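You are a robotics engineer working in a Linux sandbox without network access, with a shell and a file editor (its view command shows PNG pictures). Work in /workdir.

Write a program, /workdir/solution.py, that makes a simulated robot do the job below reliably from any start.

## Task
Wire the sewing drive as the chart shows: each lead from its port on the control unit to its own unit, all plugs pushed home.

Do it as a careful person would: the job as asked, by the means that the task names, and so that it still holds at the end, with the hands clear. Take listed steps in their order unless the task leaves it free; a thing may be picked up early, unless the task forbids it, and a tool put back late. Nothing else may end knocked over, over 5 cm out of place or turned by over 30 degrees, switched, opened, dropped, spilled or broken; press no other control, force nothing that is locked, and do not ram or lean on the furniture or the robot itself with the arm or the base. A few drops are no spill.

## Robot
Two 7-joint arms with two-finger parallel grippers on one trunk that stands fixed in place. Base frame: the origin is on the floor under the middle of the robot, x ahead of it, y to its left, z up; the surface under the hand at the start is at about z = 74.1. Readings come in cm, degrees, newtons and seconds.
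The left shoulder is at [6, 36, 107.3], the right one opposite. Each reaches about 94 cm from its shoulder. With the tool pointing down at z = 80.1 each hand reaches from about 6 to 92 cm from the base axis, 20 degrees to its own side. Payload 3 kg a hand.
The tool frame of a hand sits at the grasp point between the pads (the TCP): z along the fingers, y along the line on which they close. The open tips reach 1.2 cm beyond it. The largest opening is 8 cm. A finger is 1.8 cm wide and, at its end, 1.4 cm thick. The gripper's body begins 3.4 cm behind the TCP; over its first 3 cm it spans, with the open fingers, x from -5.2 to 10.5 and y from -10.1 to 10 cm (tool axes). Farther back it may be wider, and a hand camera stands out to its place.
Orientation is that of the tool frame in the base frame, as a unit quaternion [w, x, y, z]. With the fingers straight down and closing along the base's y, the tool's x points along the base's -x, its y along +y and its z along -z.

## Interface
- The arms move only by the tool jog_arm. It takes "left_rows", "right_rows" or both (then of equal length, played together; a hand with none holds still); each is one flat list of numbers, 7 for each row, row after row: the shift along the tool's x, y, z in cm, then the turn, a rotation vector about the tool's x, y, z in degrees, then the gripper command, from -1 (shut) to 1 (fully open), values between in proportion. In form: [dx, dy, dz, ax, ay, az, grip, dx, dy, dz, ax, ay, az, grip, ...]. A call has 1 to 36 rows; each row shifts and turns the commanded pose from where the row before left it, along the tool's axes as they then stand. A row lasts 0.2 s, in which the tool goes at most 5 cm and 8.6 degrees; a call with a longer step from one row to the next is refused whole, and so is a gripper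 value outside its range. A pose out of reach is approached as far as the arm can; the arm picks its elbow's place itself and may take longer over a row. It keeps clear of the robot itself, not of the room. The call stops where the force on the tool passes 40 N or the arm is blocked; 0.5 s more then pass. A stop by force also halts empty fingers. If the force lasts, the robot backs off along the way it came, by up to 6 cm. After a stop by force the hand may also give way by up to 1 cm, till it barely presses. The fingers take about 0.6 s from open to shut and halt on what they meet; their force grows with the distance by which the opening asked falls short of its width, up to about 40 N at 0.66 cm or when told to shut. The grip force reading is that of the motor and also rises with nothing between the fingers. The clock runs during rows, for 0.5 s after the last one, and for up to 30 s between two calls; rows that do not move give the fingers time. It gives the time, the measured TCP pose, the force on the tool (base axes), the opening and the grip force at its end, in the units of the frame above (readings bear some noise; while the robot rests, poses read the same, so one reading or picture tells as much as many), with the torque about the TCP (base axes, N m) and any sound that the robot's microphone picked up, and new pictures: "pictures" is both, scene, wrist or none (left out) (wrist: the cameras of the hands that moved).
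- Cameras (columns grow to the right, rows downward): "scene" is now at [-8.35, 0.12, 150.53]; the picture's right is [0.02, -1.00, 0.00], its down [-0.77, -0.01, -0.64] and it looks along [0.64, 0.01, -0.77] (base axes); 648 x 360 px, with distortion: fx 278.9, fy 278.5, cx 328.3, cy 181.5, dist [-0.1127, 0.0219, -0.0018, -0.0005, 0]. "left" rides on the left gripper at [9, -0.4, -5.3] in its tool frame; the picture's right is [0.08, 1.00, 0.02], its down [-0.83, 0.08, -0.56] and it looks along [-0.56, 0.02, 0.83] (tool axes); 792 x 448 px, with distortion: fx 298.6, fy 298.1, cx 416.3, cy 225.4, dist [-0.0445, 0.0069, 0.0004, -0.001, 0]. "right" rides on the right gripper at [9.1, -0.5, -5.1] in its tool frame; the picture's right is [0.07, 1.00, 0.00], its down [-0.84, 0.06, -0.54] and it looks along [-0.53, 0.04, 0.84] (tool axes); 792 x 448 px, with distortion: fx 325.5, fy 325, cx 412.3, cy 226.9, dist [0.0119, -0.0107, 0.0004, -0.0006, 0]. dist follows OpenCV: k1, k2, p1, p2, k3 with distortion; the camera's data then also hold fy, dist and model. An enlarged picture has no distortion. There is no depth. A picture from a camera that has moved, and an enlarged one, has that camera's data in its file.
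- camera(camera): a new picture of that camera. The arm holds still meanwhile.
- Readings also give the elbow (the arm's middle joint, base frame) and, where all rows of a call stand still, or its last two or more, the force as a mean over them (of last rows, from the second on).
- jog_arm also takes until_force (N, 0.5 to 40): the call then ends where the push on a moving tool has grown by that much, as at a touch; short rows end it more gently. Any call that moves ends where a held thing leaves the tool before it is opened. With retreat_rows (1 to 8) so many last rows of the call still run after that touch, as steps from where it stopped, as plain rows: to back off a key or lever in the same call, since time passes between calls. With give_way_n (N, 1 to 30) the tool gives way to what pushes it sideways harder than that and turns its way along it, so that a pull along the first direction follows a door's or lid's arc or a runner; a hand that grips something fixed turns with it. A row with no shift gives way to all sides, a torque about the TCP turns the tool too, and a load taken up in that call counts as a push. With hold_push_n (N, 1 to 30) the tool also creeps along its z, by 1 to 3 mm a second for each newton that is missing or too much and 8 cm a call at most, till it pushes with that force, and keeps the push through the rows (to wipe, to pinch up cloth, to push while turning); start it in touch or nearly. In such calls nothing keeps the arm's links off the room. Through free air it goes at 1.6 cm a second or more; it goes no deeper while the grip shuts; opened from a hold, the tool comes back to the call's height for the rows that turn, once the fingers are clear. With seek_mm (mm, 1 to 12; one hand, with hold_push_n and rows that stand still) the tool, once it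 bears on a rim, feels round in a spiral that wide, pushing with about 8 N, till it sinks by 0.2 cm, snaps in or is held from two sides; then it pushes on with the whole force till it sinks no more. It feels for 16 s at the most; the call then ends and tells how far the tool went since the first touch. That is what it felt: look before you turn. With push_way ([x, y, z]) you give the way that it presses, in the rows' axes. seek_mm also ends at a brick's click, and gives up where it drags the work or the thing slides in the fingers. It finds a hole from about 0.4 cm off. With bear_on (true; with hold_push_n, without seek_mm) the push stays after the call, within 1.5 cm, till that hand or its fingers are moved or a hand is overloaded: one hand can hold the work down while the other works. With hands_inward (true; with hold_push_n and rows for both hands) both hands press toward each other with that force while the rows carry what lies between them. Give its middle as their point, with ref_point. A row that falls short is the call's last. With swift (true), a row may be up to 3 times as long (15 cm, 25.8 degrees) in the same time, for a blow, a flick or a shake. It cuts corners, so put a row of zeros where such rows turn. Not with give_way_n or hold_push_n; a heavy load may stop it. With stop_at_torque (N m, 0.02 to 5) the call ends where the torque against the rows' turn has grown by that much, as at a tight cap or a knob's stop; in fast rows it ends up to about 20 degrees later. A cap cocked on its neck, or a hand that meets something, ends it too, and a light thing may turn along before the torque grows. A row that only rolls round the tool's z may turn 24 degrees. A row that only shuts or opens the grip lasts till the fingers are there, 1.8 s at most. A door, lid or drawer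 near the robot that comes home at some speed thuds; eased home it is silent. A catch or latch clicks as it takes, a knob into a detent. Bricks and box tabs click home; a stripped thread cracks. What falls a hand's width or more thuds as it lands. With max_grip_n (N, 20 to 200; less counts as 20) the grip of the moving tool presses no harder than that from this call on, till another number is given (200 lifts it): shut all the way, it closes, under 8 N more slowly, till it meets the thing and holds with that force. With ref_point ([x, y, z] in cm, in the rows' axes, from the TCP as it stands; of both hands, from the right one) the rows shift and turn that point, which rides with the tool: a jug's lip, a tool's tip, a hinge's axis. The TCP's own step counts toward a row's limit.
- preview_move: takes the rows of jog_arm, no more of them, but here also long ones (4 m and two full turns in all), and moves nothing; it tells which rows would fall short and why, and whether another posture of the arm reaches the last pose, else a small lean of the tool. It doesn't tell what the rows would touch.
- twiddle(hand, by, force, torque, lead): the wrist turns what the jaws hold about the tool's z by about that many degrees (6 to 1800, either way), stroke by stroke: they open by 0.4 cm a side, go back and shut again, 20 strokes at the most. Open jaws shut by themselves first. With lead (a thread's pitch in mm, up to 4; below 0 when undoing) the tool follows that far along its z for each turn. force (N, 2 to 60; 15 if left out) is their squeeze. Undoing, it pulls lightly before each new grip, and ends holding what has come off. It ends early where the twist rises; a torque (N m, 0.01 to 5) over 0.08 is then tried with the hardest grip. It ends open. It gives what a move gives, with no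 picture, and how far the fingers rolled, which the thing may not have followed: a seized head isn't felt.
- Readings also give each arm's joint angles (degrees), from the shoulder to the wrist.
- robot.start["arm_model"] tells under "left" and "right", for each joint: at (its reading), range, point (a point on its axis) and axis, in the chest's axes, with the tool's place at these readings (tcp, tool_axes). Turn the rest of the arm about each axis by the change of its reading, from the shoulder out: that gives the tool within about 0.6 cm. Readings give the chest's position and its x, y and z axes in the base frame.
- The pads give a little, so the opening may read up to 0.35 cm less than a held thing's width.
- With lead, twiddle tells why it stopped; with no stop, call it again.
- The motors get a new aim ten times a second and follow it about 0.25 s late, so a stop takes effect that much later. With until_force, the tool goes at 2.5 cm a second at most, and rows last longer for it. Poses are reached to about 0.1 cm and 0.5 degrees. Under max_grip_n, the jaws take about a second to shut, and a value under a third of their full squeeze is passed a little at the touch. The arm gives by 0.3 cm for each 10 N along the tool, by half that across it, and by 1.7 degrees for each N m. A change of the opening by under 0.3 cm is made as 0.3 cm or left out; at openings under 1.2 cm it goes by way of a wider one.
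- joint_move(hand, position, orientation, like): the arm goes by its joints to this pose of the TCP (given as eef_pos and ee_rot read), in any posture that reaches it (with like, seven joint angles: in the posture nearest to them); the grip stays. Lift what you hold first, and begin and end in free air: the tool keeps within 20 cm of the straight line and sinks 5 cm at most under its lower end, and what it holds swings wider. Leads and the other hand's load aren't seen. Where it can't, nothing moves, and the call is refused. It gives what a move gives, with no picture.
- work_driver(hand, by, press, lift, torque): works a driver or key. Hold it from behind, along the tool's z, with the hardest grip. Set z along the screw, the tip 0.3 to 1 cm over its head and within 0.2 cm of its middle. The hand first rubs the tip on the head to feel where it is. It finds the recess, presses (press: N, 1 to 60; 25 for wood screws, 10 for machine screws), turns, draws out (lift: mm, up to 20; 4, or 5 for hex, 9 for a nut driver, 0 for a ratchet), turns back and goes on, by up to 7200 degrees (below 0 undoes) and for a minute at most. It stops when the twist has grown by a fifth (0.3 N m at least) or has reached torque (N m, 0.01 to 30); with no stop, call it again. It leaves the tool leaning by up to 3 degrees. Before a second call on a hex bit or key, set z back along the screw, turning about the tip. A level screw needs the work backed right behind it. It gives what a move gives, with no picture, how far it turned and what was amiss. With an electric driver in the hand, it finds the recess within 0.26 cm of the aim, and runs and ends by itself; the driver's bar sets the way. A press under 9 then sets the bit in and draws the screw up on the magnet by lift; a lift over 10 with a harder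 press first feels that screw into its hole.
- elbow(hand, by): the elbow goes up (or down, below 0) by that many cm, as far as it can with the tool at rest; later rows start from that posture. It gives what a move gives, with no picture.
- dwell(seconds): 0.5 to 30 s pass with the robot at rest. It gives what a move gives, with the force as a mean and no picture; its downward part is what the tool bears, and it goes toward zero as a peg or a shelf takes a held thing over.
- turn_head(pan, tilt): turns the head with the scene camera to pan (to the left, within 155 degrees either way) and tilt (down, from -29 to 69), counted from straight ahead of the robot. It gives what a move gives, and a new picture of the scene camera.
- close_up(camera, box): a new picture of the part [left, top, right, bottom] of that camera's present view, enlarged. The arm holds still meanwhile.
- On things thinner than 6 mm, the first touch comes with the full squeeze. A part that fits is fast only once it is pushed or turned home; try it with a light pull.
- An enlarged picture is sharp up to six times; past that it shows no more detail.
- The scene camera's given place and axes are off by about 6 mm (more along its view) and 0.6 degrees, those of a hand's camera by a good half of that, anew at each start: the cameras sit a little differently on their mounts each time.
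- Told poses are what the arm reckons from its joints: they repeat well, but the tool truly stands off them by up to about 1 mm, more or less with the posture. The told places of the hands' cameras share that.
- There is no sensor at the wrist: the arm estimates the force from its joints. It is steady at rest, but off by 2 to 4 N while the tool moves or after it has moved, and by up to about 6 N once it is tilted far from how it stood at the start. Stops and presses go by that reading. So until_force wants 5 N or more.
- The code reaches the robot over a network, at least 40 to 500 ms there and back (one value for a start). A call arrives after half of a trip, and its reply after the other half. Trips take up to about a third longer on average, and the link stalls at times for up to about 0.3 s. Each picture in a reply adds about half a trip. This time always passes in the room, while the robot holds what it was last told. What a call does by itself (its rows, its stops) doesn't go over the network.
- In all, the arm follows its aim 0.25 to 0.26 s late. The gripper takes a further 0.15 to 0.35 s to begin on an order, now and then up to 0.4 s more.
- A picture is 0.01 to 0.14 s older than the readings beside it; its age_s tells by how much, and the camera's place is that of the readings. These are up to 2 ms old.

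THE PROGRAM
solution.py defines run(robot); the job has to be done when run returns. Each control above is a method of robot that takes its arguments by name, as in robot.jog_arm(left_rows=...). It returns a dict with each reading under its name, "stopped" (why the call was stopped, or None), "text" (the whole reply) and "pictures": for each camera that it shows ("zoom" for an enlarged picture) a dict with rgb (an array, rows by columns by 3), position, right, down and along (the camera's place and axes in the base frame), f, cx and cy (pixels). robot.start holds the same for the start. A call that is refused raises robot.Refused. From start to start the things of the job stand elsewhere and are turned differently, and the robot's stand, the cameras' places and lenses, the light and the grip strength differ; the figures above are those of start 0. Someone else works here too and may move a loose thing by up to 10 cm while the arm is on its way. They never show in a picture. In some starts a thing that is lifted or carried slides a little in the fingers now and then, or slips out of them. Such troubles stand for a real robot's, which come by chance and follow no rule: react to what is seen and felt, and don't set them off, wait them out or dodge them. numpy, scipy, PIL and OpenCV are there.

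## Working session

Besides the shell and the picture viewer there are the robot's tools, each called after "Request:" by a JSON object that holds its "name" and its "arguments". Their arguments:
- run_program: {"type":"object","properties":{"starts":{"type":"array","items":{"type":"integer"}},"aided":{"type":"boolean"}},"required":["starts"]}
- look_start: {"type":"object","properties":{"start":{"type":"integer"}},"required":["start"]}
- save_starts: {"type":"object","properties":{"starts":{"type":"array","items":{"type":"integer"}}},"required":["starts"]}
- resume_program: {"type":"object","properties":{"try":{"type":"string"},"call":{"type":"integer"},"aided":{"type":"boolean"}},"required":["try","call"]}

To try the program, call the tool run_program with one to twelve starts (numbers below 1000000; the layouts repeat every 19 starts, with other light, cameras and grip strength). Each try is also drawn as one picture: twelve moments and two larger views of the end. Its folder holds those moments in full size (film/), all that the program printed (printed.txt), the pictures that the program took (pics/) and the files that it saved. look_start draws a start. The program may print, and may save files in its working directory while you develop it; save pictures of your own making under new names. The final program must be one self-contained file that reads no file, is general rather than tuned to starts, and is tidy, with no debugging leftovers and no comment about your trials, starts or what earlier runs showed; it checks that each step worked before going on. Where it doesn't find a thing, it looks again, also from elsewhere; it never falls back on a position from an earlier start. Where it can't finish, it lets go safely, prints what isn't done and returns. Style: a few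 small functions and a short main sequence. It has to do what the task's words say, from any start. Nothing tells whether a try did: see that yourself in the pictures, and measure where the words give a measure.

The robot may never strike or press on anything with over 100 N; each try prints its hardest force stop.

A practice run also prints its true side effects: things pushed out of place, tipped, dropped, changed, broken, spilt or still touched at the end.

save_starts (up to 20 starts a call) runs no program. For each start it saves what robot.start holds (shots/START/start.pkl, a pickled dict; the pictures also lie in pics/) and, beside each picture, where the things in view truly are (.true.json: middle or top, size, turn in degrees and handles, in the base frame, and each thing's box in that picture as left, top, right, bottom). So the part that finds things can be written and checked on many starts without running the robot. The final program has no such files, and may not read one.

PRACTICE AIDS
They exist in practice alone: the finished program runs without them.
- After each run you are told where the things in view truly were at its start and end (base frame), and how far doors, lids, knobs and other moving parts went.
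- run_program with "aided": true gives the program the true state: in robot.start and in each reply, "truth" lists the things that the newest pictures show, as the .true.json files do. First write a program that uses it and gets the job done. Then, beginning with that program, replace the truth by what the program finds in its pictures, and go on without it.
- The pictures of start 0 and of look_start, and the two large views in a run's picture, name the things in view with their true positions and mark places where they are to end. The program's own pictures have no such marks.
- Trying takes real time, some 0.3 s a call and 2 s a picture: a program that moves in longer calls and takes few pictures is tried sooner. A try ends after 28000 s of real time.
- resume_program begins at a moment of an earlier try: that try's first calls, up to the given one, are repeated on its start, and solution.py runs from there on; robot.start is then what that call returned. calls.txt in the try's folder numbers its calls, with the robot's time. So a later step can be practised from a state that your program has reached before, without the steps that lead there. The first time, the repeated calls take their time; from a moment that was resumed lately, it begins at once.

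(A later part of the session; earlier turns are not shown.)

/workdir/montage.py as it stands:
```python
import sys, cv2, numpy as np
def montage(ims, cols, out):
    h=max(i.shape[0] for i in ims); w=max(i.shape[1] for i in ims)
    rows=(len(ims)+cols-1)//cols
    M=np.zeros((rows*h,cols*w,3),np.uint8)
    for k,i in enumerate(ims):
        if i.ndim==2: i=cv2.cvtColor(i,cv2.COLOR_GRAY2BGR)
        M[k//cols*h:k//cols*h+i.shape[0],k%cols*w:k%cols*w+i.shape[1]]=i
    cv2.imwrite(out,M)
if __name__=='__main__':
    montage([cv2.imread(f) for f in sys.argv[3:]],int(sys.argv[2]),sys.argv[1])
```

View /workdir/v/sc0.png

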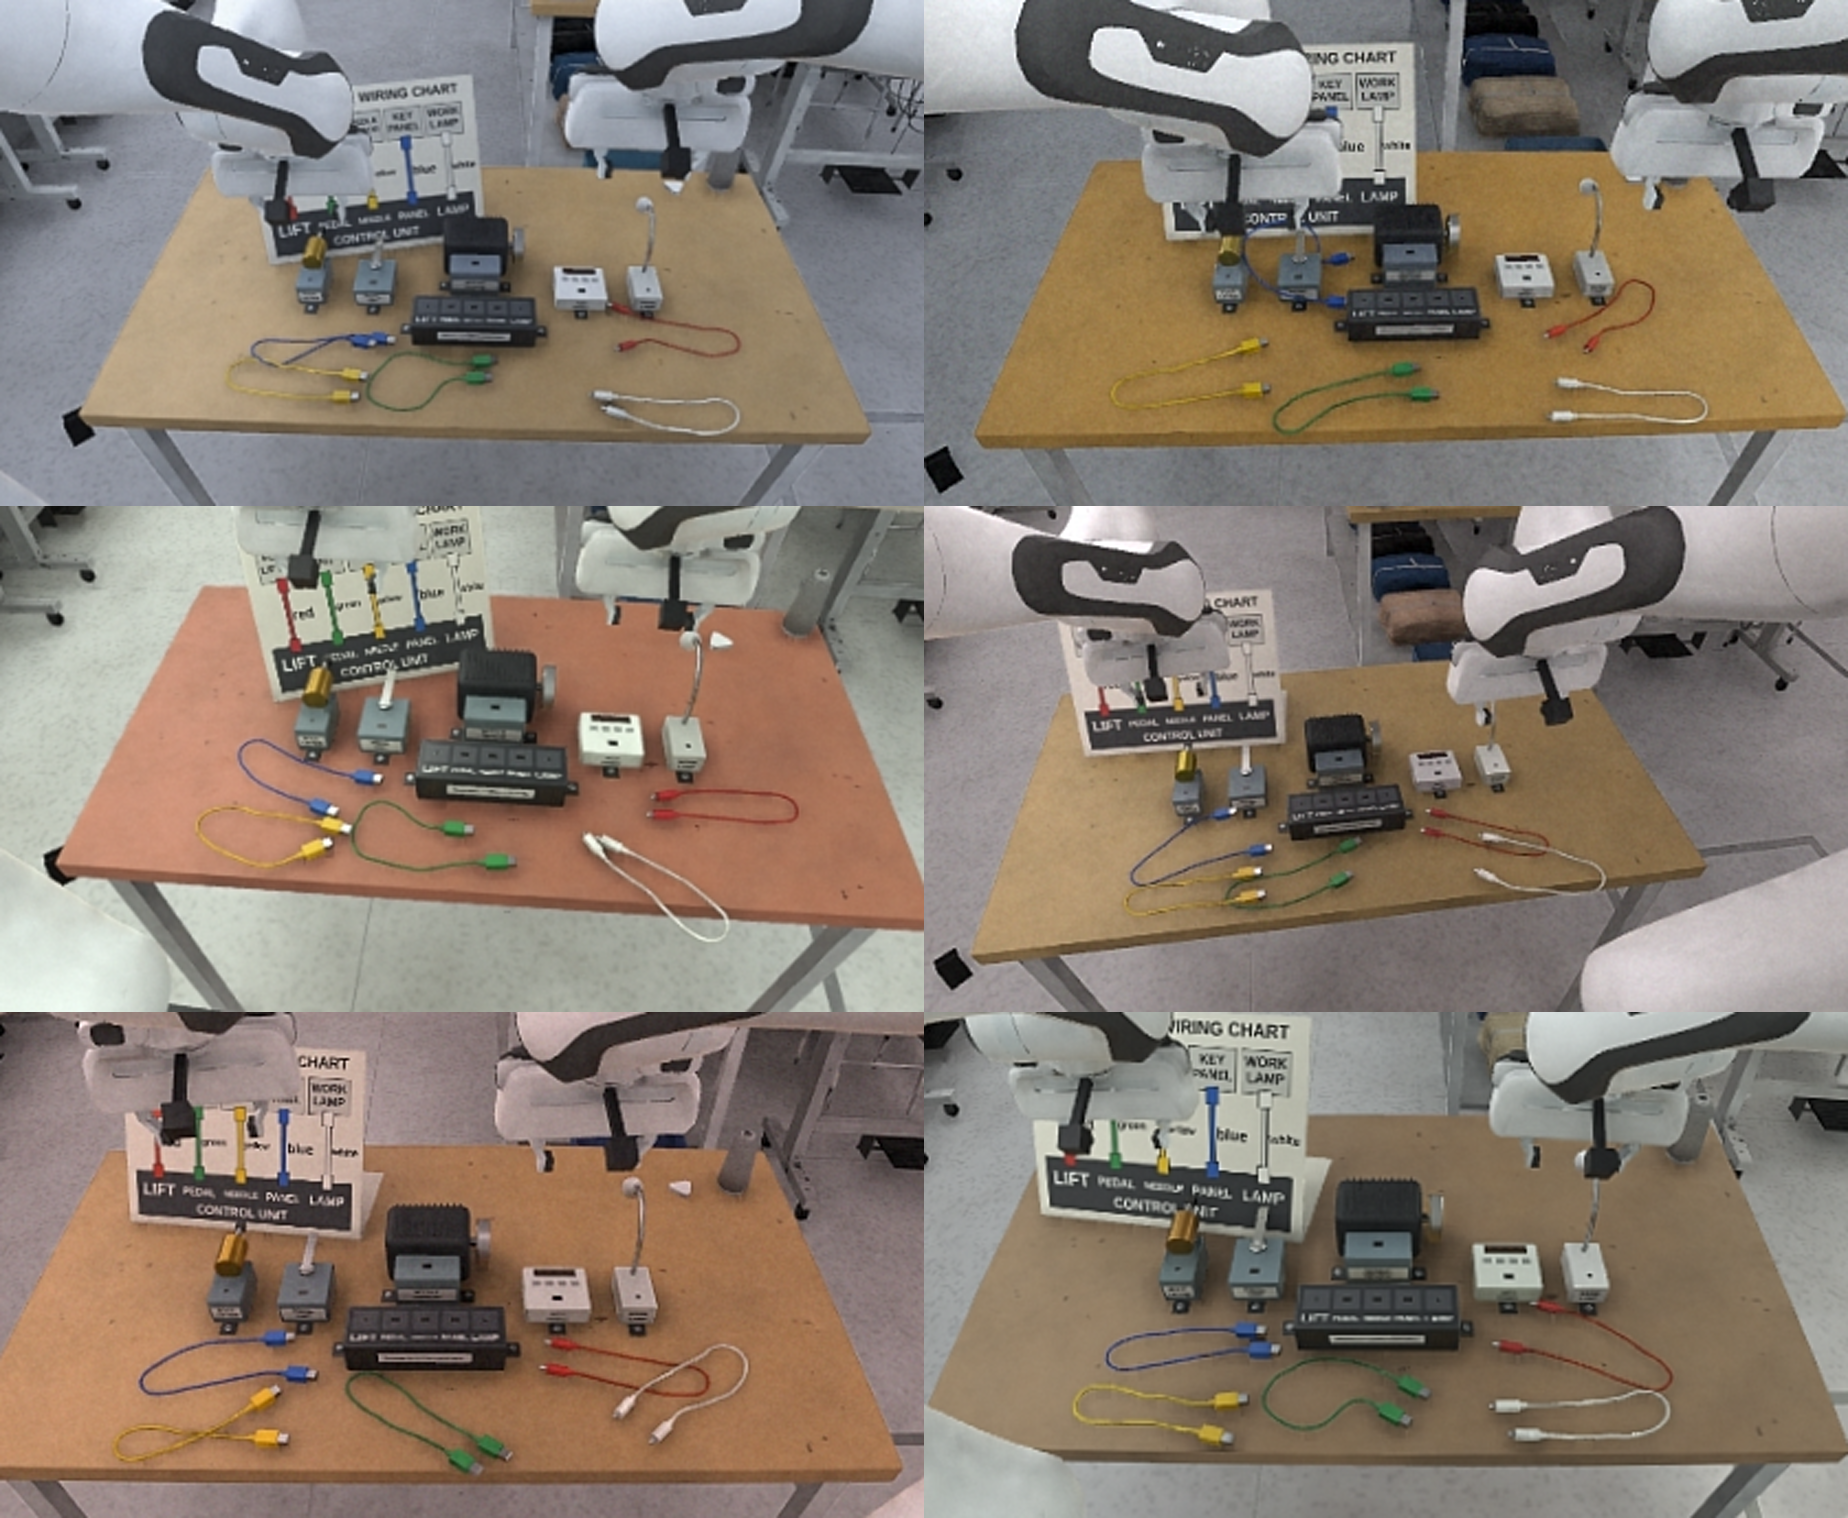

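View /workdir/v/sc6.png

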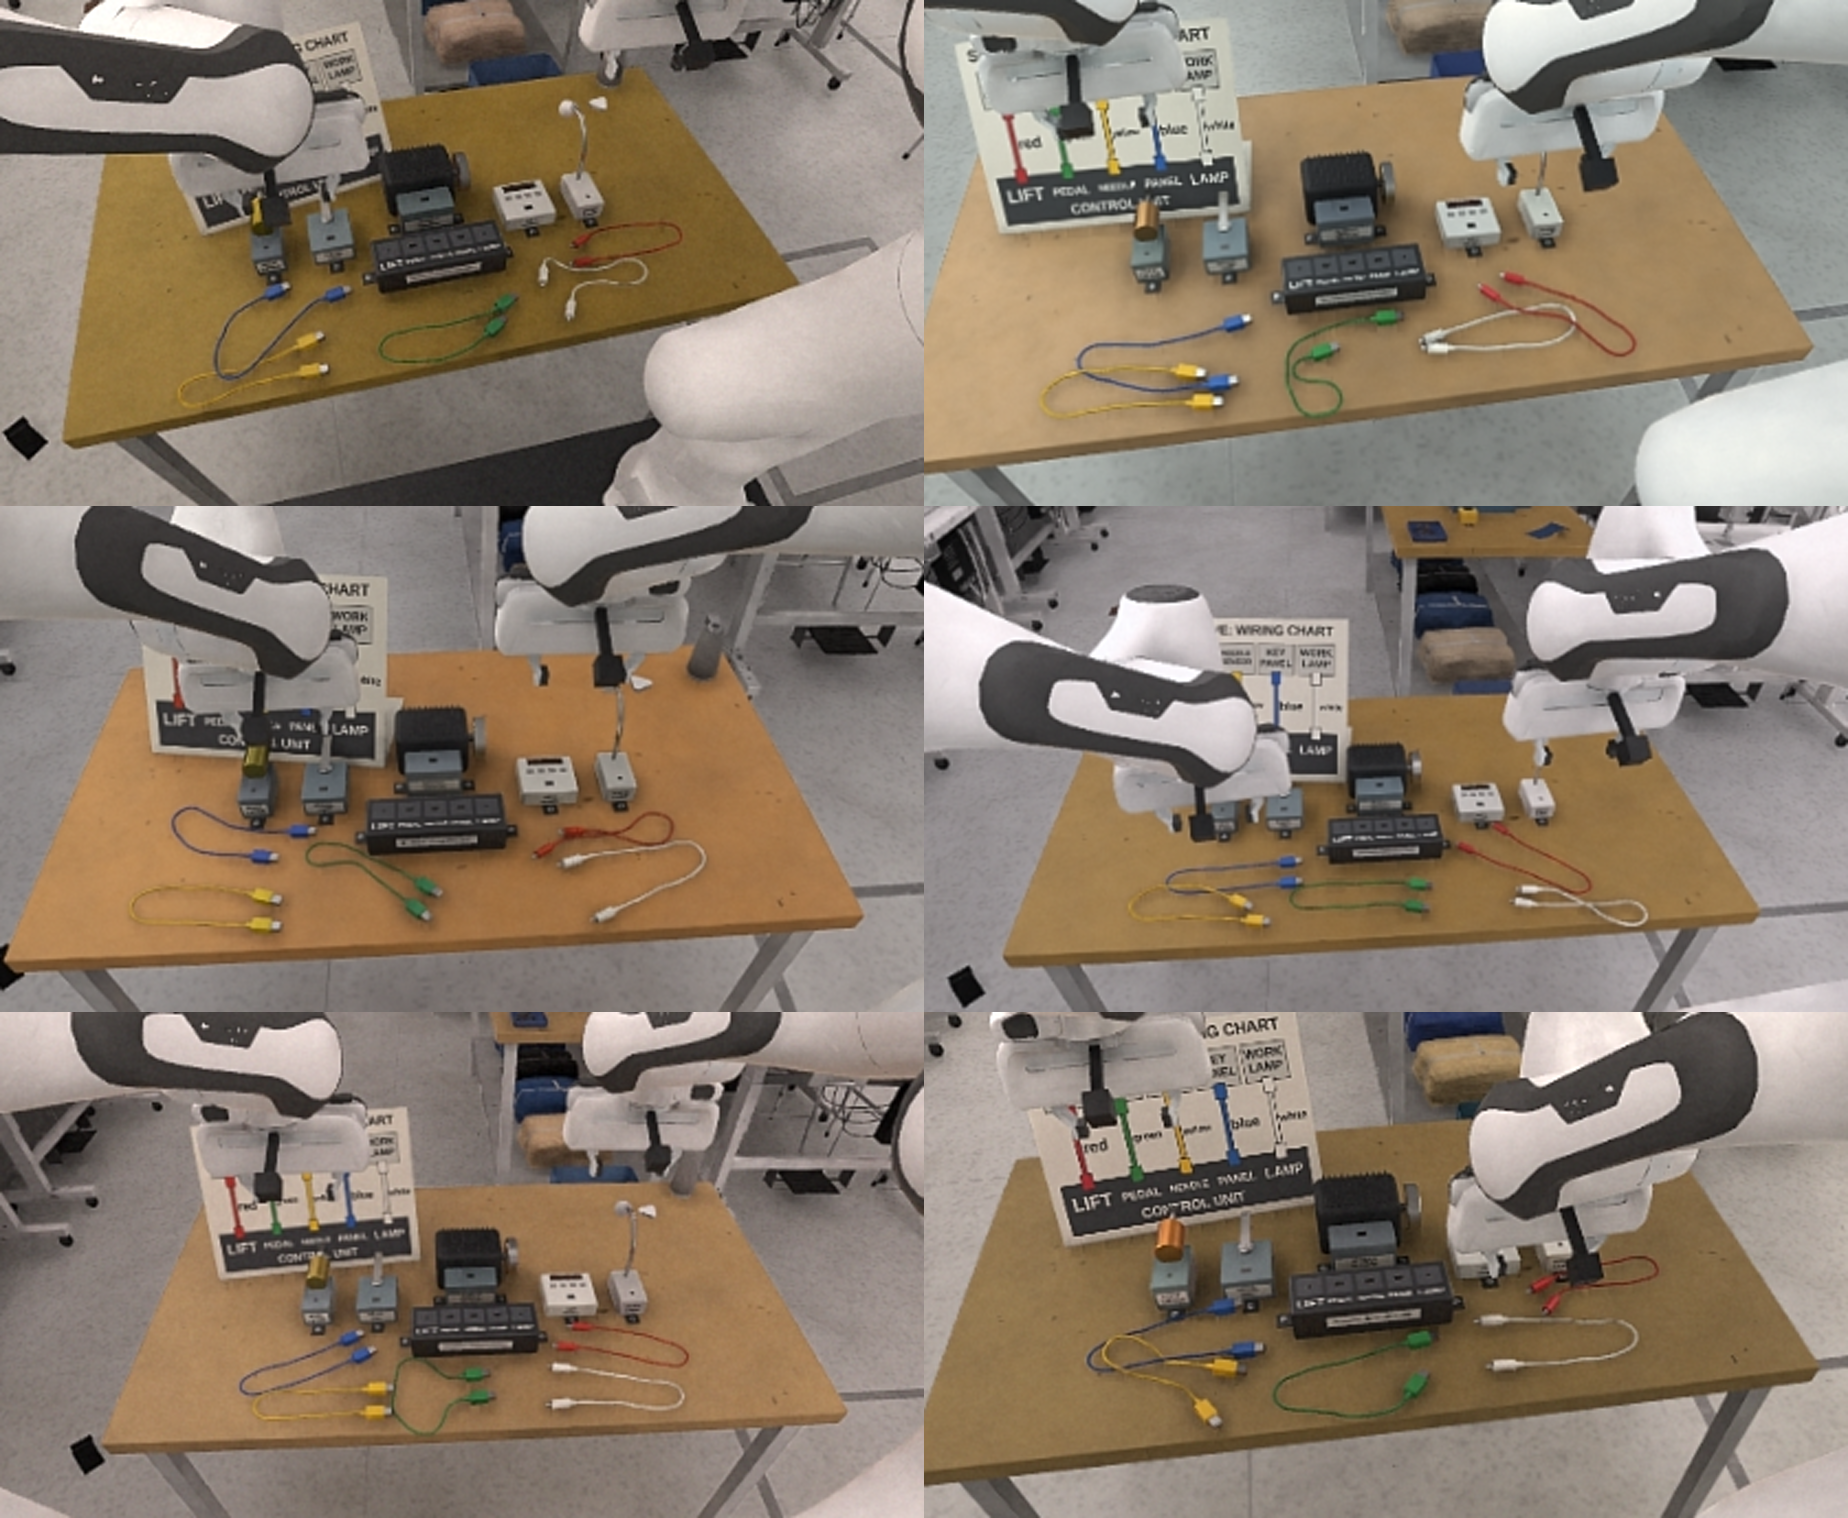

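View /workdir/v/sc12.png

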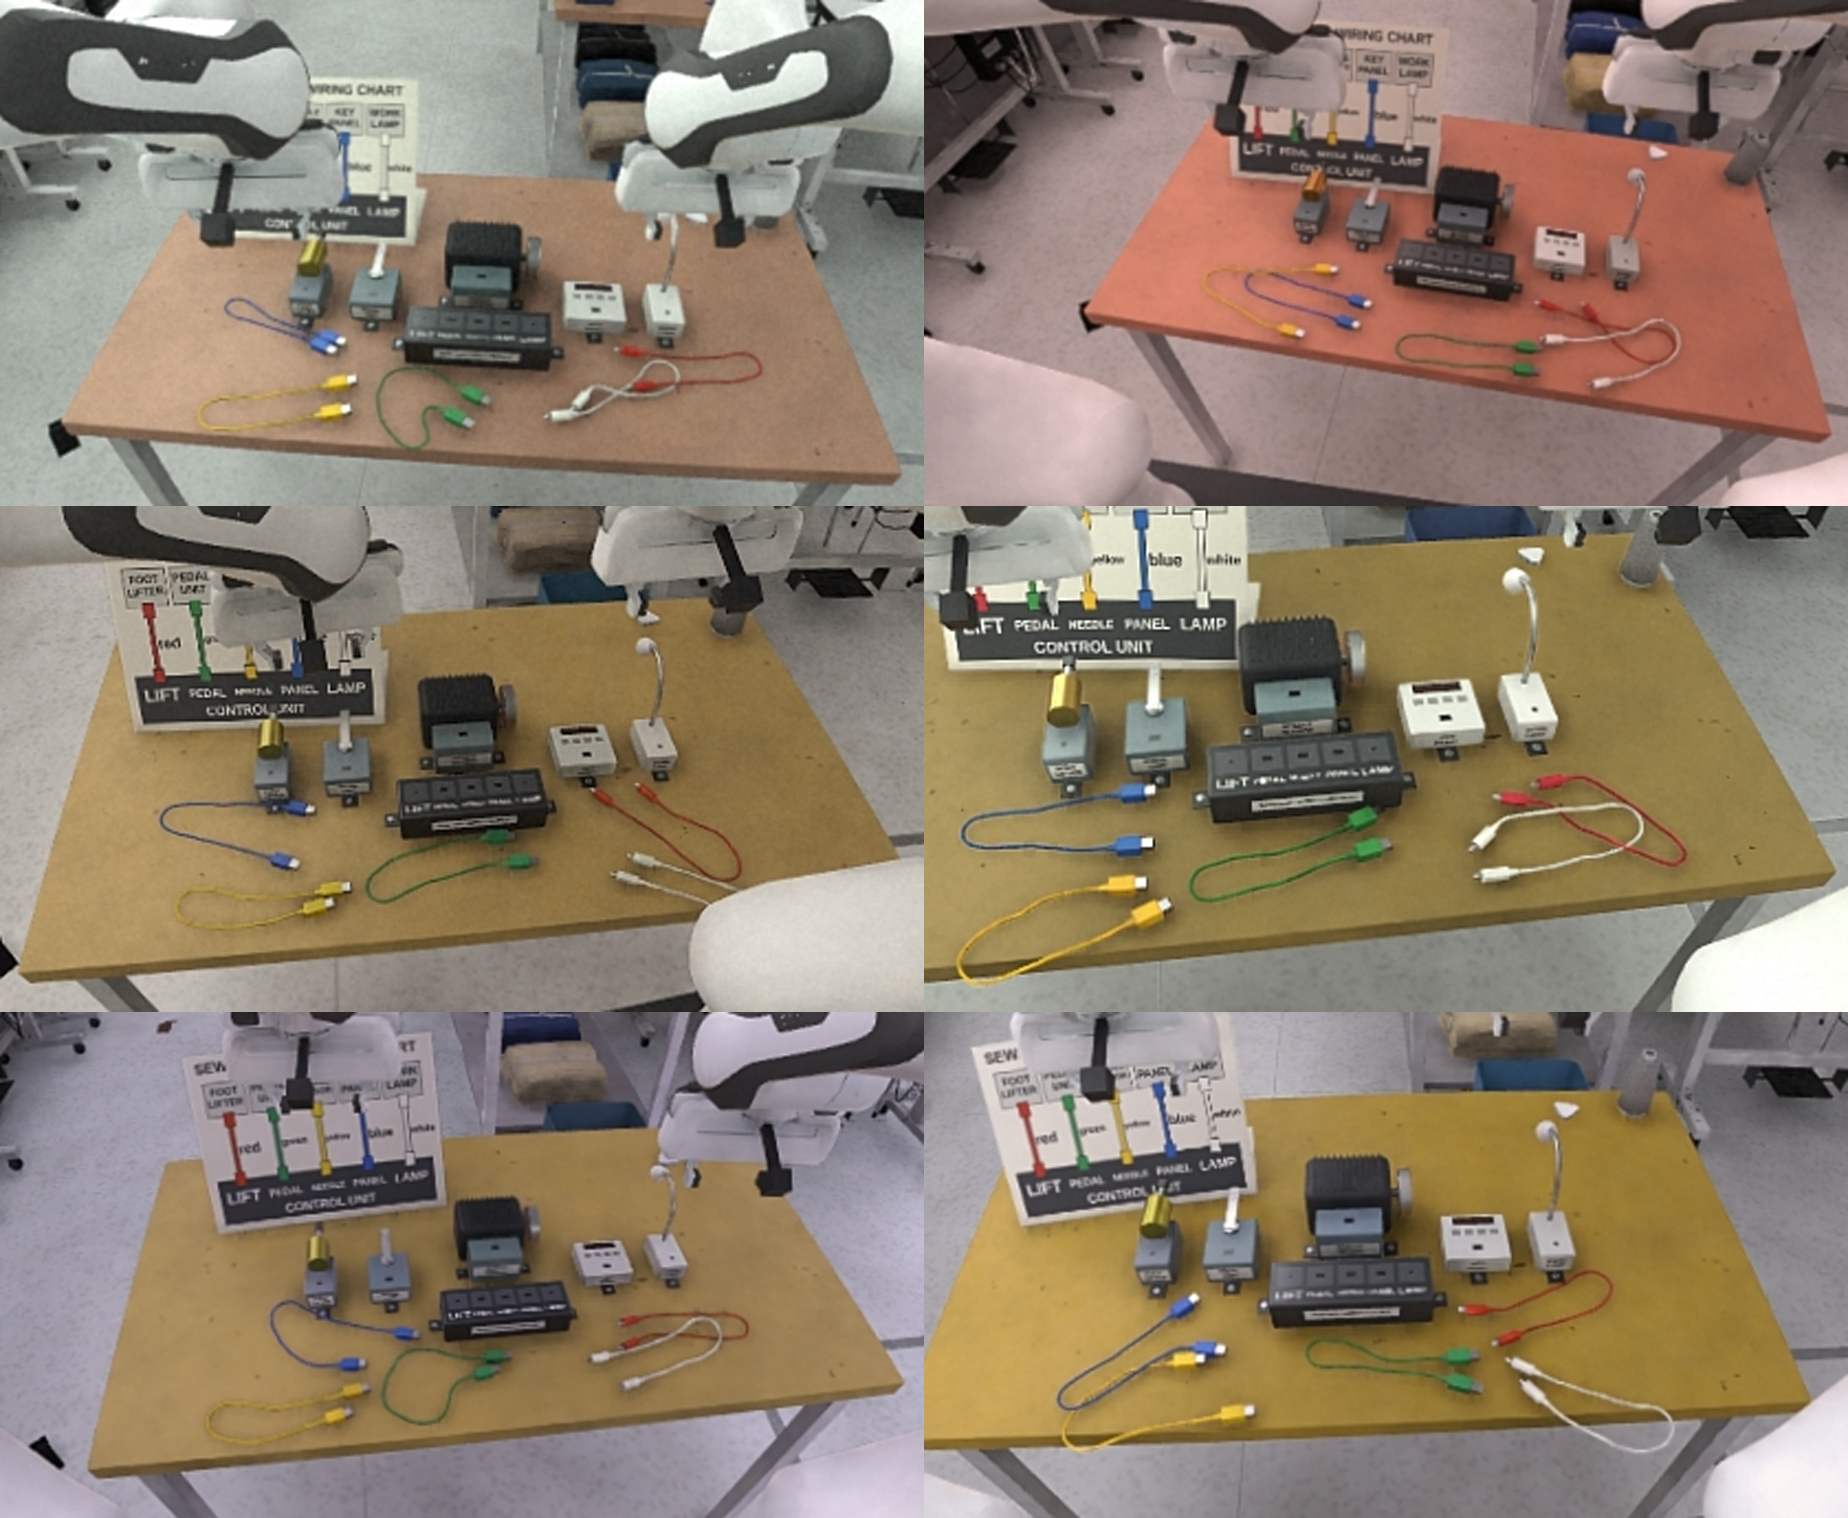

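```bash
cd /workdir; cat > base.py <<'E'
import pickle, time
import numpy as np, cv2
from scipy.spatial.transform import Rotation as Rot

DOWN = np.diag([-1.0, 1.0, -1.0])
def rz(a): return Rot.from_euler('z', a, degrees=True).as_matrix()
def ry(a): return Rot.from_euler('y', a, degrees=True).as_matrix()
def rx(a): return Rot.from_euler('x', a, degrees=True).as_matrix()

class Bot:
    def __init__(s, robot):
        s.r = robot; s.st = robot.start
        s.grip = {h: 1.0 if robot.start[h + '_grip_width'] > 7 else -1.0 for h in ('left', 'right')}
        s.log = []
    def pose(s, h):
        w, x, y, z = s.st[h + '_ee_rot']
        return np.array(s.st[h + '_eef_pos']), Rot.from_quat([x, y, z, w]).as_matrix()
    def rows(s, h, p, R, step=4.0, turn=8.0):
        p0, R0 = s.pose(h)
        rv = Rot.from_matrix(R0.T @ R).as_rotvec(degrees=True)
        n = int(max(1, np.ceil(np.linalg.norm(np.array(p) - p0) / step), np.ceil(np.linalg.norm(rv) / turn)))
        out = []; Rc = R0
        for i in range(n):
            out.append([*(Rc.T @ ((np.array(p) - p0) / n)), *(rv / n), s.grip[h]])
            Rc = Rc @ Rot.from_rotvec(rv / n, degrees=True).as_matrix()
        return out
    def jog(s, h, rows, **k):
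        for i in range(0, len(rows), 36):
            s.st = s.r.jog_arm(**{h + '_rows': [float(v) for r in rows[i:i + 36] for v in r]}, **k)
            if s.st['stopped']:
                print('STOP', s.st['stopped']); break
        return s.st
    def move(s, h, p, R, step=4.0, **k):
        s.jog(h, s.rows(h, p, R, step), **k)
        p1, R1 = s.pose(h)
        print(h, 't', s.st['time'], 'err', np.round(p1 - p, 2), np.round(Rot.from_matrix(R1.T @ R).as_rotvec(degrees=True), 2), 'F', s.st[h + '_wrist_force'], s.st[h + '_joint angles'])
        return s.st
    def setgrip(s, h, w, **k):
        s.grip[h] = w / 4 - 1
        s.jog(h, [[0] * 6 + [s.grip[h]]], **k)
        print('grip', s.st[h + '_grip_width'], s.st[h + '_finger_force'], s.st[h + '_wrist_force'])
    def shot(s, cam, tag, box=None):
        r = s.r.camera(camera=cam) if box is None else s.r.close_up(camera=cam, box=[int(v) for v in box])
        pic = dict(r['pictures'][cam if box is None else 'zoom'])
        pic['tag'] = tag; pic['cam'] = cam; pic['box'] = box
        pic['poses'] = {h: s.pose(h) for h in ('left', 'right')}
        s.log.append(pic)
        return pic
    def save(s):
        pickle.dump(s.log, open('log.pkl', 'wb'))

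def project(pic, P):
    P = np.atleast_2d(np.asarray(P, float)) - pic['position']
    x, y, z = P @ pic['right'], P @ pic['down'], P @ pic['along']
    x, y = x / z, y / z
    k1, k2, p1, p2, k3 = pic.get('dist', np.zeros(5))
    r2 = x * x + y * y
    g = 1 + r2 * (k1 + r2 * (k2 + r2 * k3))
    xd = x * g + 2 * p1 * x * y + p2 * (r2 + 2 * x * x)
    yd = y * g + p1 * (r2 + 2 * y * y) + 2 * p2 * x * y
    return np.stack([pic['f'] * xd + pic['cx'], pic.get('fy', pic['f']) * yd + pic['cy']], -1)
E
cat > e1.py <<'E'
def run(robot):
    b = Bot(robot)
    t0 = time.time()
    b.move('left', [56, 22, 100], DOWN)
    b.move('right', [56, -35, 100], DOWN)
    print(b.st['text'])
    b.move('left', [66, 0, 95], ry(30) @ DOWN)
    print('real', time.time() - t0)
    p = b.shot('left', 'cu')
    print('real', time.time() - t0)
    u, v = project(p, [64, 0, 79])[0]
    z = b.shot('left', 'cuz', [u - 200, v - 110, u + 200, v + 110])
    print({k: (v.shape if k == 'rgb' else v) for k, v in z.items()})
    z = b.shot('left', 'cuz2', [u - 70, v - 70, u + 70, v + 70])
    print({k: (v.shape if k == 'rgb' else v) for k, v in z.items()})
    print('real', time.time() - t0)
    b.move('left', [58, 0, 86], ry(30) @ DOWN)
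    p = b.shot('left', 'g')
    u, v = project(p, [53.7, -1.8, 74.8])[0]
    b.shot('left', 'gz', [u - 110, v - 70, u + 110, v + 70])
    b.move('left', [58, 20, 86], ry(30) @ DOWN)
    p = b.shot('left', 'y')
    u, v = project(p, [50, 18.5, 74.8])[0]
    b.shot('left', 'yz', [u - 110, v - 70, u + 110, v + 70])
    u, v = project(p, [60, 16, 74.8])[0]
    b.shot('left', 'bz', [u - 110, v - 70, u + 110, v + 70])
    b.move('right', [54, -22, 86], ry(30) @ DOWN)
    p = b.shot('right', 'w')
    u, v = project(p, [47, -21.5, 74.8])[0]
    b.shot('right', 'wz', [u - 110, v - 70, u + 110, v + 70])
    b.move('right', [50, -15, 105], rz(90) @ ry(-40) @ DOWN)
    b.move('left', [50, 18, 100], DOWN)
    p = b.shot('right', 'hand')
    u, v = project(p, [48, 18, 106])[0]
    b.shot('right', 'handz', [u - 200, v - 150, u + 200, v + 150])
    b.move('left', [50, 18, 100], rz(-90) @ DOWN)
    b.setgrip('left', 1.7)
    p = b.shot('right', 'hand2')
    b.shot('right', 'handz2', [u - 200, v - 150, u + 200, v + 150])
    print('real', time.time() - t0)
    b.save()
E
cat base.py e1.py > solution.py
```

```text
(no output)
```

Request:
{"name": "run_program", "arguments": {"starts": [0], "aided": true}}

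```text
start 0: the program crashed; ended at 17 s after 20 calls; force stops 0; side effects: none; picture: runs/002_start0/film.png
truly, at the start (base frame, cm): red lead middle [61.5, -37.4, 74.4]; red plug middle [59.1, -26.1, 74.8], turned 21.0 degrees; red plug middle [67.7, -26.3, 74.8], turned -31.0 degrees; green lead middle [52.0, 8.7, 74.4]; green plug middle [52.1, -1.3, 74.8], turned 2.0 degrees; green plug middle [55.4, -2.3, 74.8], turned 7.0 degrees; yellow lead middle [51.7, 30.4, 74.5]; yellow plug middle [48.1, 19.1, 74.8], turned 2.0 degrees; yellow plug middle [52.3, 18.1, 74.8], turned -8.0 degrees; blue lead middle [58.7, 27.2, 74.6]; blue plug middle [59.5, 17.5, 74.8], turned -14.0 degrees; blue plug middle [60.2, 14.5, 74.8], turned -14.0 degrees; white lead middle [45.7, -33.0, 74.4]; white plug middle [45.7, -22.3, 74.8], turned -24.0 degrees; white plug middle [48.8, -20.7, 74.8], turned -6.0 degrees; wiring chart middle [92.4, 19.0, 87.2], turned -78.0 degrees
truly, at the end (base frame, cm): red lead middle [61.5, -37.4, 74.4]; red plug middle [59.1, -26.1, 74.8], turned 21.0 degrees; red plug middle [67.7, -26.3, 74.8], turned -31.0 degrees; green lead middle [52.0, 8.7, 74.4]; green plug middle [52.1, -1.3, 74.8], turned 2.0 degrees; green plug middle [55.4, -2.3, 74.8], turned 7.0 degrees; yellow lead middle [51.7, 30.4, 74.5]; yellow plug middle [48.1, 19.1, 74.8], turned 2.0 degrees; yellow plug middle [52.3, 18.1, 74.8], turned -8.0 degrees; blue lead middle [58.7, 27.2, 74.6]; blue plug middle [59.5, 17.5, 74.8], turned -14.0 degrees; blue plug middle [60.2, 14.5, 74.8], turned -14.0 degrees; white lead middle [45.7, -33.0, 74.4]; white plug middle [45.7, -22.3, 74.8], turned -24.0 degrees; white plug middle [48.8, -20.7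, 74.8], turned -6.0 degrees
8000e-01,  1.93154029e-03],
       [ 5.00268936e-01,  1.93154029e-03, -8.65867923e-01]])), 'right': (array([ 55.95, -35.05,  99.99]), array([[-1.,  0.,  0.],
       [ 0.,  1.,  0.],
       [ 0.,  0., -1.]]))}}
{'position': array([ 60.62,  -0.5 , 103.96]), 'right': array([-0.0769,  0.9969,  0.0185]), 'down': array([0.995 , 0.0756, 0.0662]), 'along': array([ 0.0645,  0.0235, -0.9977]), 'f': 946.7, 'cx': 406.2, 'cy': 157.3, 'age_s': 0.031, 'rgb': (447, 792, 3), 'tag': 'cuz2', 'cam': 'left', 'box': [np.float64(343.46922190861414), np.float64(176.13281372748887), np.float64(483.46922190861414), np.float64(316.13281372748884)], 'poses': {'left': (array([65.99, -0.1 , 94.96]), array([[-8.65869923e-01,  5.17876745e-04, -5.00268936e-01],
       [-5.17876745e-04,  9.99998000e-01,  1.93154029e-03],
       [ 5.00268936e-01,  1.93154029e-03, -8.65867923e-01]])), 'right': (array([ 55.95, -35.05,  99.99]), array([[-1.,  0.,  0.],
       [ 0.,  1.,  0.],
       [ 0.,  0., -1.]]))}}
real 4.575127601623535
left t 7.1 err [-0.03  0.    0.07] [ 0.11 -0.02  0.03] F [-1.1, 1.1, -1.6] [20.5, 45.7, 13.1, 81.2, 6.0, 79.8, 29.4]
left t 9.2 err [-0.04 -0.02 -0.17] [-0.22  0.09 -0.06] F [-0.9, 1.0, -0.2] [7.6, 32.4, 7.9, 103.4, 3.8, 73.4, 13.3]
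right t 11.1 err [0.02 0.09 0.05] [ 0.03  0.09 -0.11] F [-0.1, -1.7, -1.8] [10.4, 25.8, 3.8, 113.8, 5.8, 69.6, 10.9]
right t 14.8 err [-0.03 -0.11 -0.02] [-0.04 -0.16  0.36] F [-1.6, -1.6, -0.6] [9.0, -11.8, 5.9, 140.0, 52.4, 53.4, -108.8]
left t 17.1 err [ 0.12 -0.03  0.02] [ 0.11 -0.11  0.34] F [0.1, 0.4, -2.0] [11.3, -6.9, 10.8, 137.7, 1.7, 49.2, 21.2]
Traceback (most recent call last):
  File "solution.py", line 96, in run
    b.shot('right', 'handz', [u - 200, v - 150, u + 200, v + 150])
    ~~~~~~^^^^^^^^^^^^^^^^^^^^^^^^^^^^^^^^^^^^^^^^^^^^^^^^^^^^^^^^
  File "solution.py", line 43, in shot
    r = s.r.camera(camera=cam) if box is None else s.r.close_up(camera=cam, box=[int(v) for v in box])
                                                   ~~~~~~~~~~~~^^^^^^^^^^^^^^^^^^^^^^^^^^^^^^^^^^^^^^^
Refused: 507 is not a number from 0 to 448
```

```bash
cd /workdir; ls -R runs | head -70; head -c 3500 runs/002_start0/printed.txt; cat runs/002_start0/calls.txt | cut -c1-200
```

```text
runs:
002_start0

runs/002_start0:
calls.txt
film
film.png
pics
printed.txt
solution.py

runs/002_start0/film:
00_0s.png
01_0s.png
02_5s.png
03_5s.png
04_5s.png
05_11s.png
06_11s.png
07_17s.png
08_17s.png
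09_17s.png
10_17s.png
11_17s.png

runs/002_start0/pics:
000_left.json
000_left.png
000_right.json
000_right.png
000_scene.json
000_scene.png
005_left.json
005_left.png
006_zoom.json
006_zoom.png
007_zoom.json
007_zoom.png
009_left.json
009_left.png
010_zoom.json
010_zoom.png
012_left.json
012_left.png
013_zoom.json
013_zoom.png
014_zoom.json
014_zoom.png
017_right.json
017_right.png
018_zoom.json
018_zoom.png
022_right.json
022_right.png
left t 1.3 err [0.01 0.01 0.02] [0. 0. 0.] F [-1.4, 2.0, 1.1] [9.0, 0.1, 6.6, 129.6, 0.0, 50.3, 15.6]
right t 2.9 err [-0.04 -0.1  -0.02] [0.11 0.   0.11] F [-1.6, -0.5, -0.2] [4.0, -3.0, -3.0, 133.4, -0.1, 49.6, 1.0]
time: 2.9
left_eef_pos: [55.99, 22.03, 100.03]
left_ee_rot: [0.0, 0.0, 1.0, 0.0]
left_wrist_force: [-0.7, 1.8, 0.6]
left_torque: [-0.17, -0.19, 0.08]
left_grip_width: 8.0
left_finger_force: 0.0
left_joint angles: [9.0, 0.1, 6.6, 129.6, 0.0, 50.3, 15.6]
left_elbow: [14.01, 33.79, 138.89]
right_eef_pos: [55.96, -35.1, 99.98]
right_ee_rot: [0.0, -0.001, 1.0, 0.001]
right_wrist_force: [-1.6, -0.5, -0.2]
right_torque: [0.09, -0.01, 0.01]
right_grip_width: 8.0
right_finger_force: 0.0
right_joint angles: [4.0, -3.0, -3.0, 133.4, -0.1, 49.6, 1.0]
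right_elbow: [12.6, -36.0, 139.29]
right joints allow a turn about the tool's z of: [110.0, -210.0]
chest position: [-0.01, 0.03, 107.31]
chest axes: [[1.0, 0.0, 0.0], [0.0, 1.0, -0.0002], [0.0, 0.0002, 1.0]]
head pan, tilt: [0.9, 50.3]
left t 5.2 err [-0.01 -0.1  -0.04] [ 0.11 -0.02  0.03] F [-3.0, 1.8, -1.2] [22.5, 64.5, 12.1, 33.7, 3.8, 108.7, 30.8]
real 2.5399889945983887
real 3.4677255153656006
{'position': array([ 60.62,  -0.49, 103.93]), 'right': array([-0.0768,  0.9969,  0.0189]), 'down': array([0.995 , 0.0754, 0.0661]), 'along': array([ 0.0644,  0.0239, -0.9977]), 'f': 575.6, 'cx': 401.6, 'cy': 182.4, 'age_s': 0.024, 'rgb': (447, 792, 3), 'tag': 'cuz', 'cam': 'left', 'box': [np.float64(213.46922190861414), np.float64(136.13281372748887), np.float64(613.4692219086141), np.float64(356.13281372748884)], 'poses': {'left': (array([65.99, -0.1 , 94.96]), array([[-8.65869923e-01,  5.17876745e-04, -5.00268936e-01],
       [-5.17876745e-04,  9.99998000e-01,  1.93154029e-03],
       [ 5.00268936e-01,  1.93154029e-03, -8.65867923e-01]])), 'right': (array([ 55.95, -35.05,  99.99]), array([[-1.,  0.,  0.],
       [ 0.,  1.,  0.],
       [ 0.,  0., -1.]]))}}
{'position': array([ 60.62,  -0.5 , 103.96]), 'right': array([-0.0769,  0.9969,  0.0185]), 'down': array([0.995 , 0.0756, 0.0662]), 'along': array([ 0.0645,  0.0235, -0.9977]), 'f': 946.7, 'cx': 406.2, 'cy': 157.3, 'age_s': 0.031, 'rgb': (447, 792, 3), 'tag': 'cuz2', 'cam': 'left', 'box': [np.float64(343.46922190861414), np.float64(176.13281372748887), np.float64(483.46922190861414), np.float64(316.13281372748884)], 'poses': {'left': (array([65.99, -0.1 , 94.96]), array([[-8.65869923e-01,  5.17876745e-04, -5.00268936e-01],
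       [-5.17876745e-04,  9.99998000e-01,  1.93154029e-03],
       [ 5.00268936e-01,  1.93154029e-03, -8.65867923e-01]])), 'right': (array([ 55.95, -35.05,  99.99]), array([[-1.,  0.,  0.],
       [ 0.,  1.,  0.],
       [ 0.,  0., -1.]]))}}
real 4.575127601623535
left t 7.1 err [-0.03  0.    0.07] [ 0.11 -0.02  0.03] F [-1.1, 1.1, -1.6] [20.5, 45.7, 13.1, 81.2, 6.0, 79.8, 29.4]
left t 9.2 err [-0.04 -0.02 -0.17] [-0.22  0.09 -0.06] F [-0.9, 1.0, -0.2] [7.6, 32.4, 7.9, 103.4, 3.8, 73.4, 13.3]
right t 11.1 err [0.02 0.09 0.05] [ 0.03  0.09 -0.11] F [-0.1, -1.7, -1.8] [10.4, 25.8, 3.8, 113.8, 5.8, 69.6, 10.9]
right t 14.8 err [-0.03 -0.11 -0.02] [-0.04 -0.16  0.36] F [-1.6, -1.6, -0.6] [9.0, -11.8, 5.9, 140.0, 52.4, 53.4, -108.8]
left t 17.1 err [ 0.12 -0.03  0.02] [ 0.11 -0.11  0.34] F [0.1, 0.4, -2.0] [11.3, -6.9, 10.8, 137.7, 1.7, 49.2, 21.2]
Traceback (most recent call last):
2 2.9 s jog_arm
3 5.2 s jog_arm
4 5.3 s camera
5 5.4 s close_up
6 5.6 s close_up
7 7.1 s jog_arm
8 7.2 s camera
9 7.3 s close_up
10 9.2 s jog_arm
11 9.2 s camera
12 9.4 s close_up
13 9.5 s close_up
14 11.1 s jog_arm
15 11.2 s camera
16 11.3 s close_up
17 14.8 s jog_arm
18 17.1 s jog_arm
19 17.2 s camera
```

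```bash
cd /workdir; cd runs/002_start0/pics; python3 ../../../montage.py /workdir/v/a.png 2 005_left.png 006_zoom.png 007_zoom.png 010_zoom.png 013_zoom.png 014_zoom.png 018_zoom.png 022_right.png
```

```text
(no output)
```

View /workdir/v/a.png

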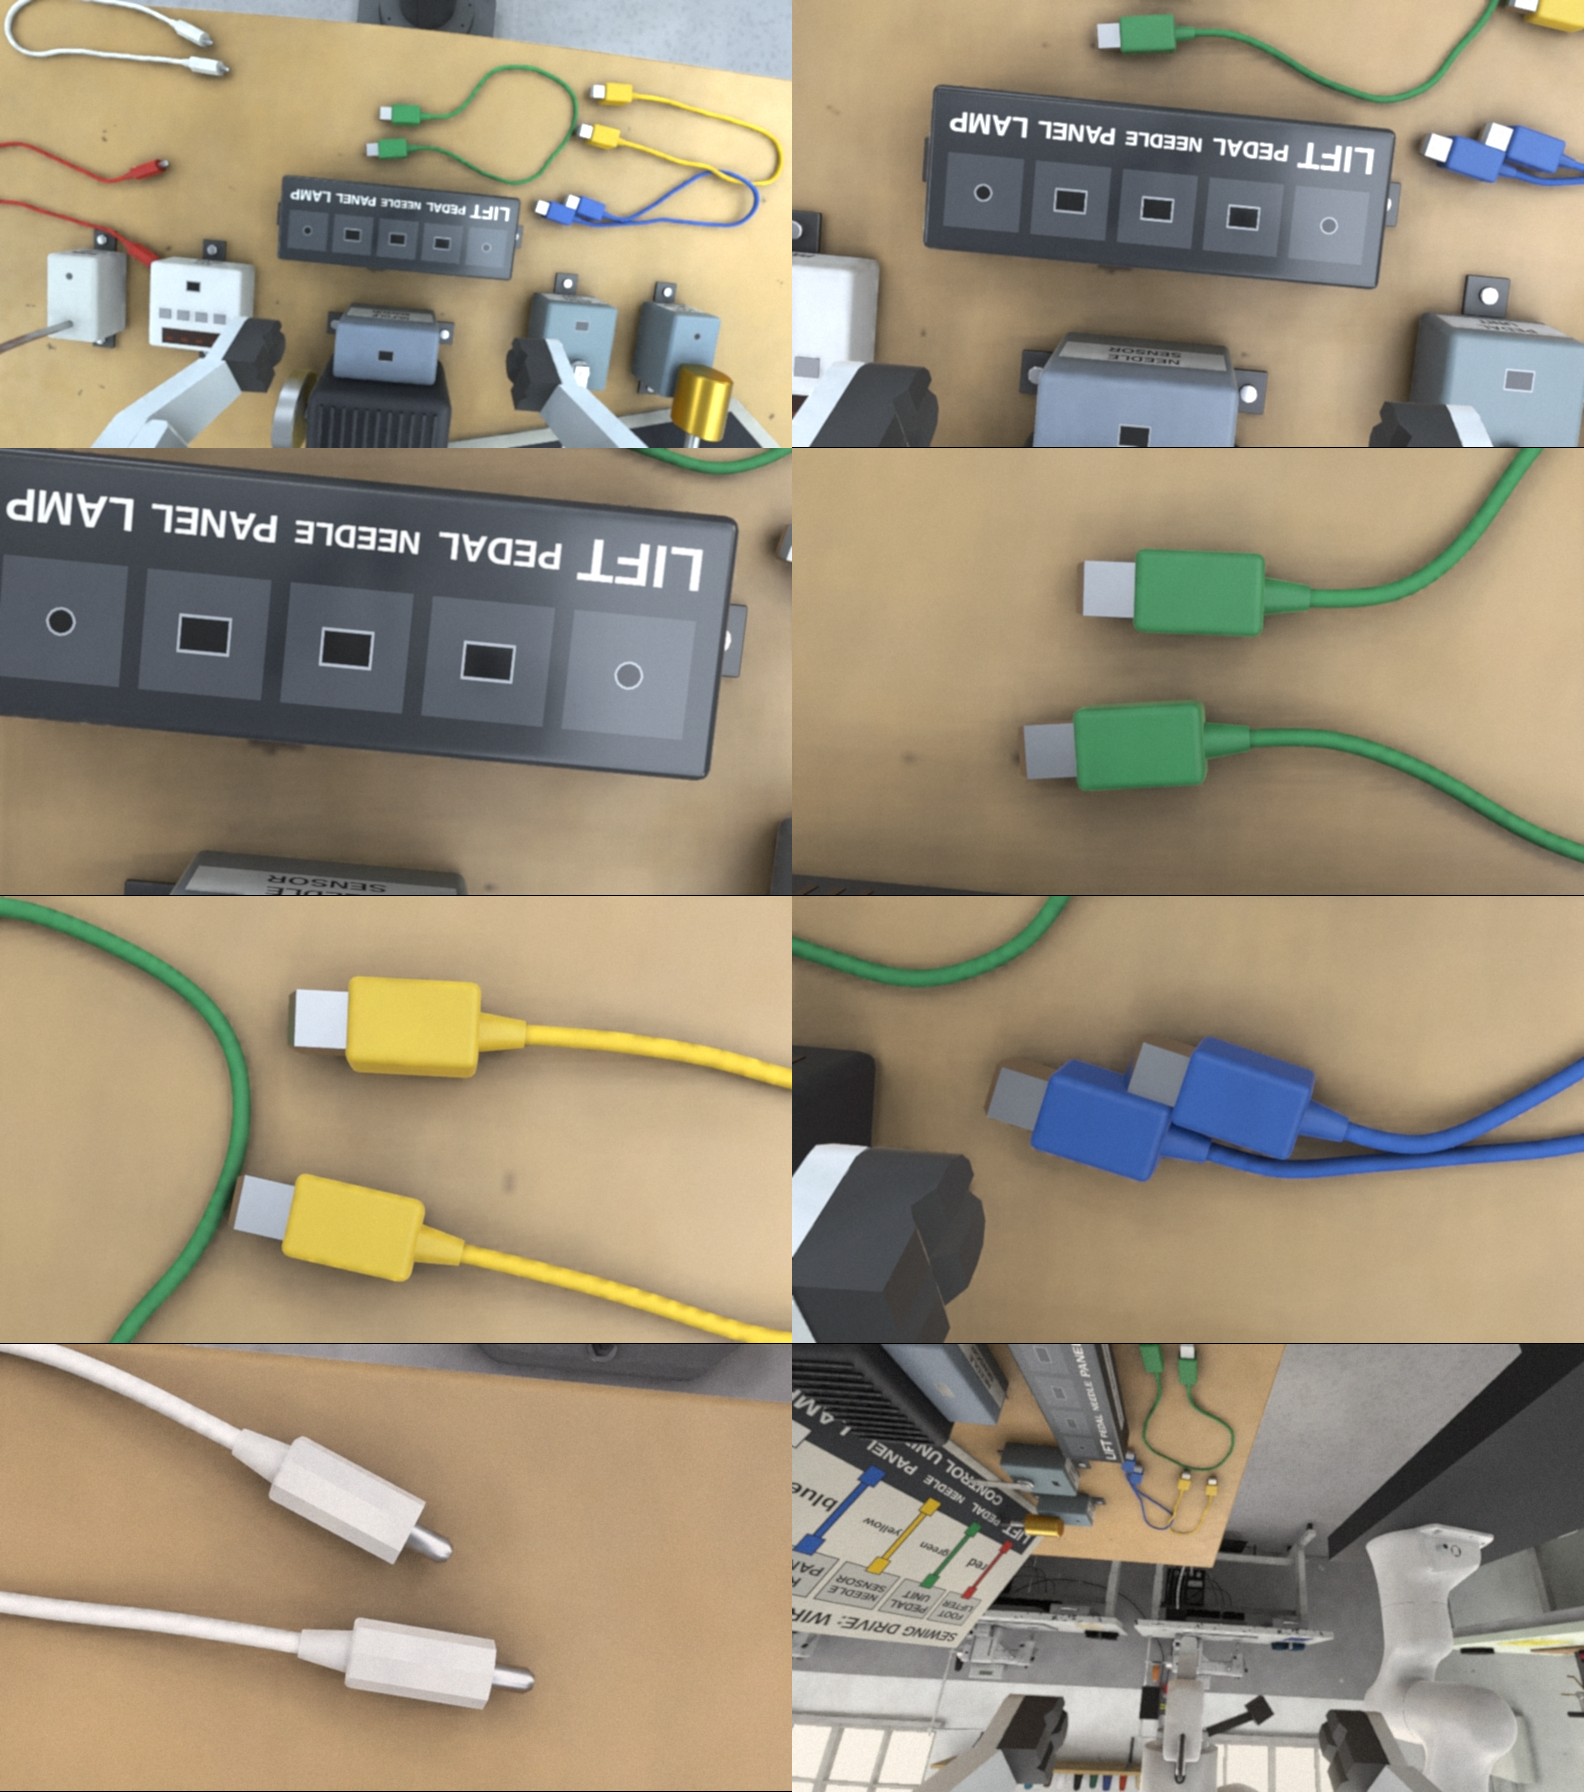

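```bash
cd /workdir; python3 - <<'E'
s=open('base.py').read()
s=s.replace("box=[int(v) for v in box])","box=[int(np.clip(v, 0, m)) for v, m in zip(box, (648, 360) * 2 if cam == 'scene' else (792, 448) * 2)])")
open('base.py','w').write(s)
E
cat > e1.py <<'E'
def run(robot):
    b = Bot(robot)
    b.move('right', [50, -10, 103], rz(90) @ ry(-57) @ DOWN)
    b.move('left', [50, 22, 100], DOWN)
    p = b.shot('right', 'hand')
    u, v = project(p, [48, 22, 106])[0]
    b.shot('right', 'handz', [u - 200, v - 110, u + 200, v + 110])
    b.move('left', [50, 22, 100], rz(-90) @ DOWN)
    b.setgrip('left', 1.7)
    p = b.shot('right', 'hand2')
    b.shot('right', 'handz2', [u - 200, v - 110, u + 200, v + 110])
    u, v = project(p, [50, 22, 101])[0]
    b.shot('right', 'handz3', [u - 70, v - 40, u + 70, v + 40])
    b.move('left', [50, 22, 100], DOWN)
    b.shot('right', 'handz4', [u - 70, v - 40, u + 70, v + 40])
    b.setgrip('left', 8)
    b.move('right', [50, -40, 103], DOWN)
    for y in (28, 16, 4):
        for x, t in ((62, 0), (78, 25)):
            b.move('left', [x, y, 104], ry(t) @ DOWN)
            b.shot('left', f'u{x}_{y}')
            b.shot('left', f'uz{x}_{y}', [220, 70, 620, 296])
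    b.move('left', [50, 40, 103], DOWN)
    for y in (-28, -16, -4):
        for x, t in ((62, 0), (78, 25)):
            b.move('right', [x, y, 104], ry(t) @ DOWN)
            b.shot('right', f'u{x}_{y}')
            b.shot('right', f'uz{x}_{y}', [220, 70, 620, 296])
    b.move('right', [50, -40, 103], DOWN)
    b.shot('scene', 's')
    b.shot('scene', 's1', [240, 100, 340, 170])
    b.shot('scene', 's2', [340, 100, 440, 170])
    b.shot('scene', 's3', [200, 50, 480, 220])
    b.save()
E
cat base.py e1.py > solution.py
```

```text
(no output)
```

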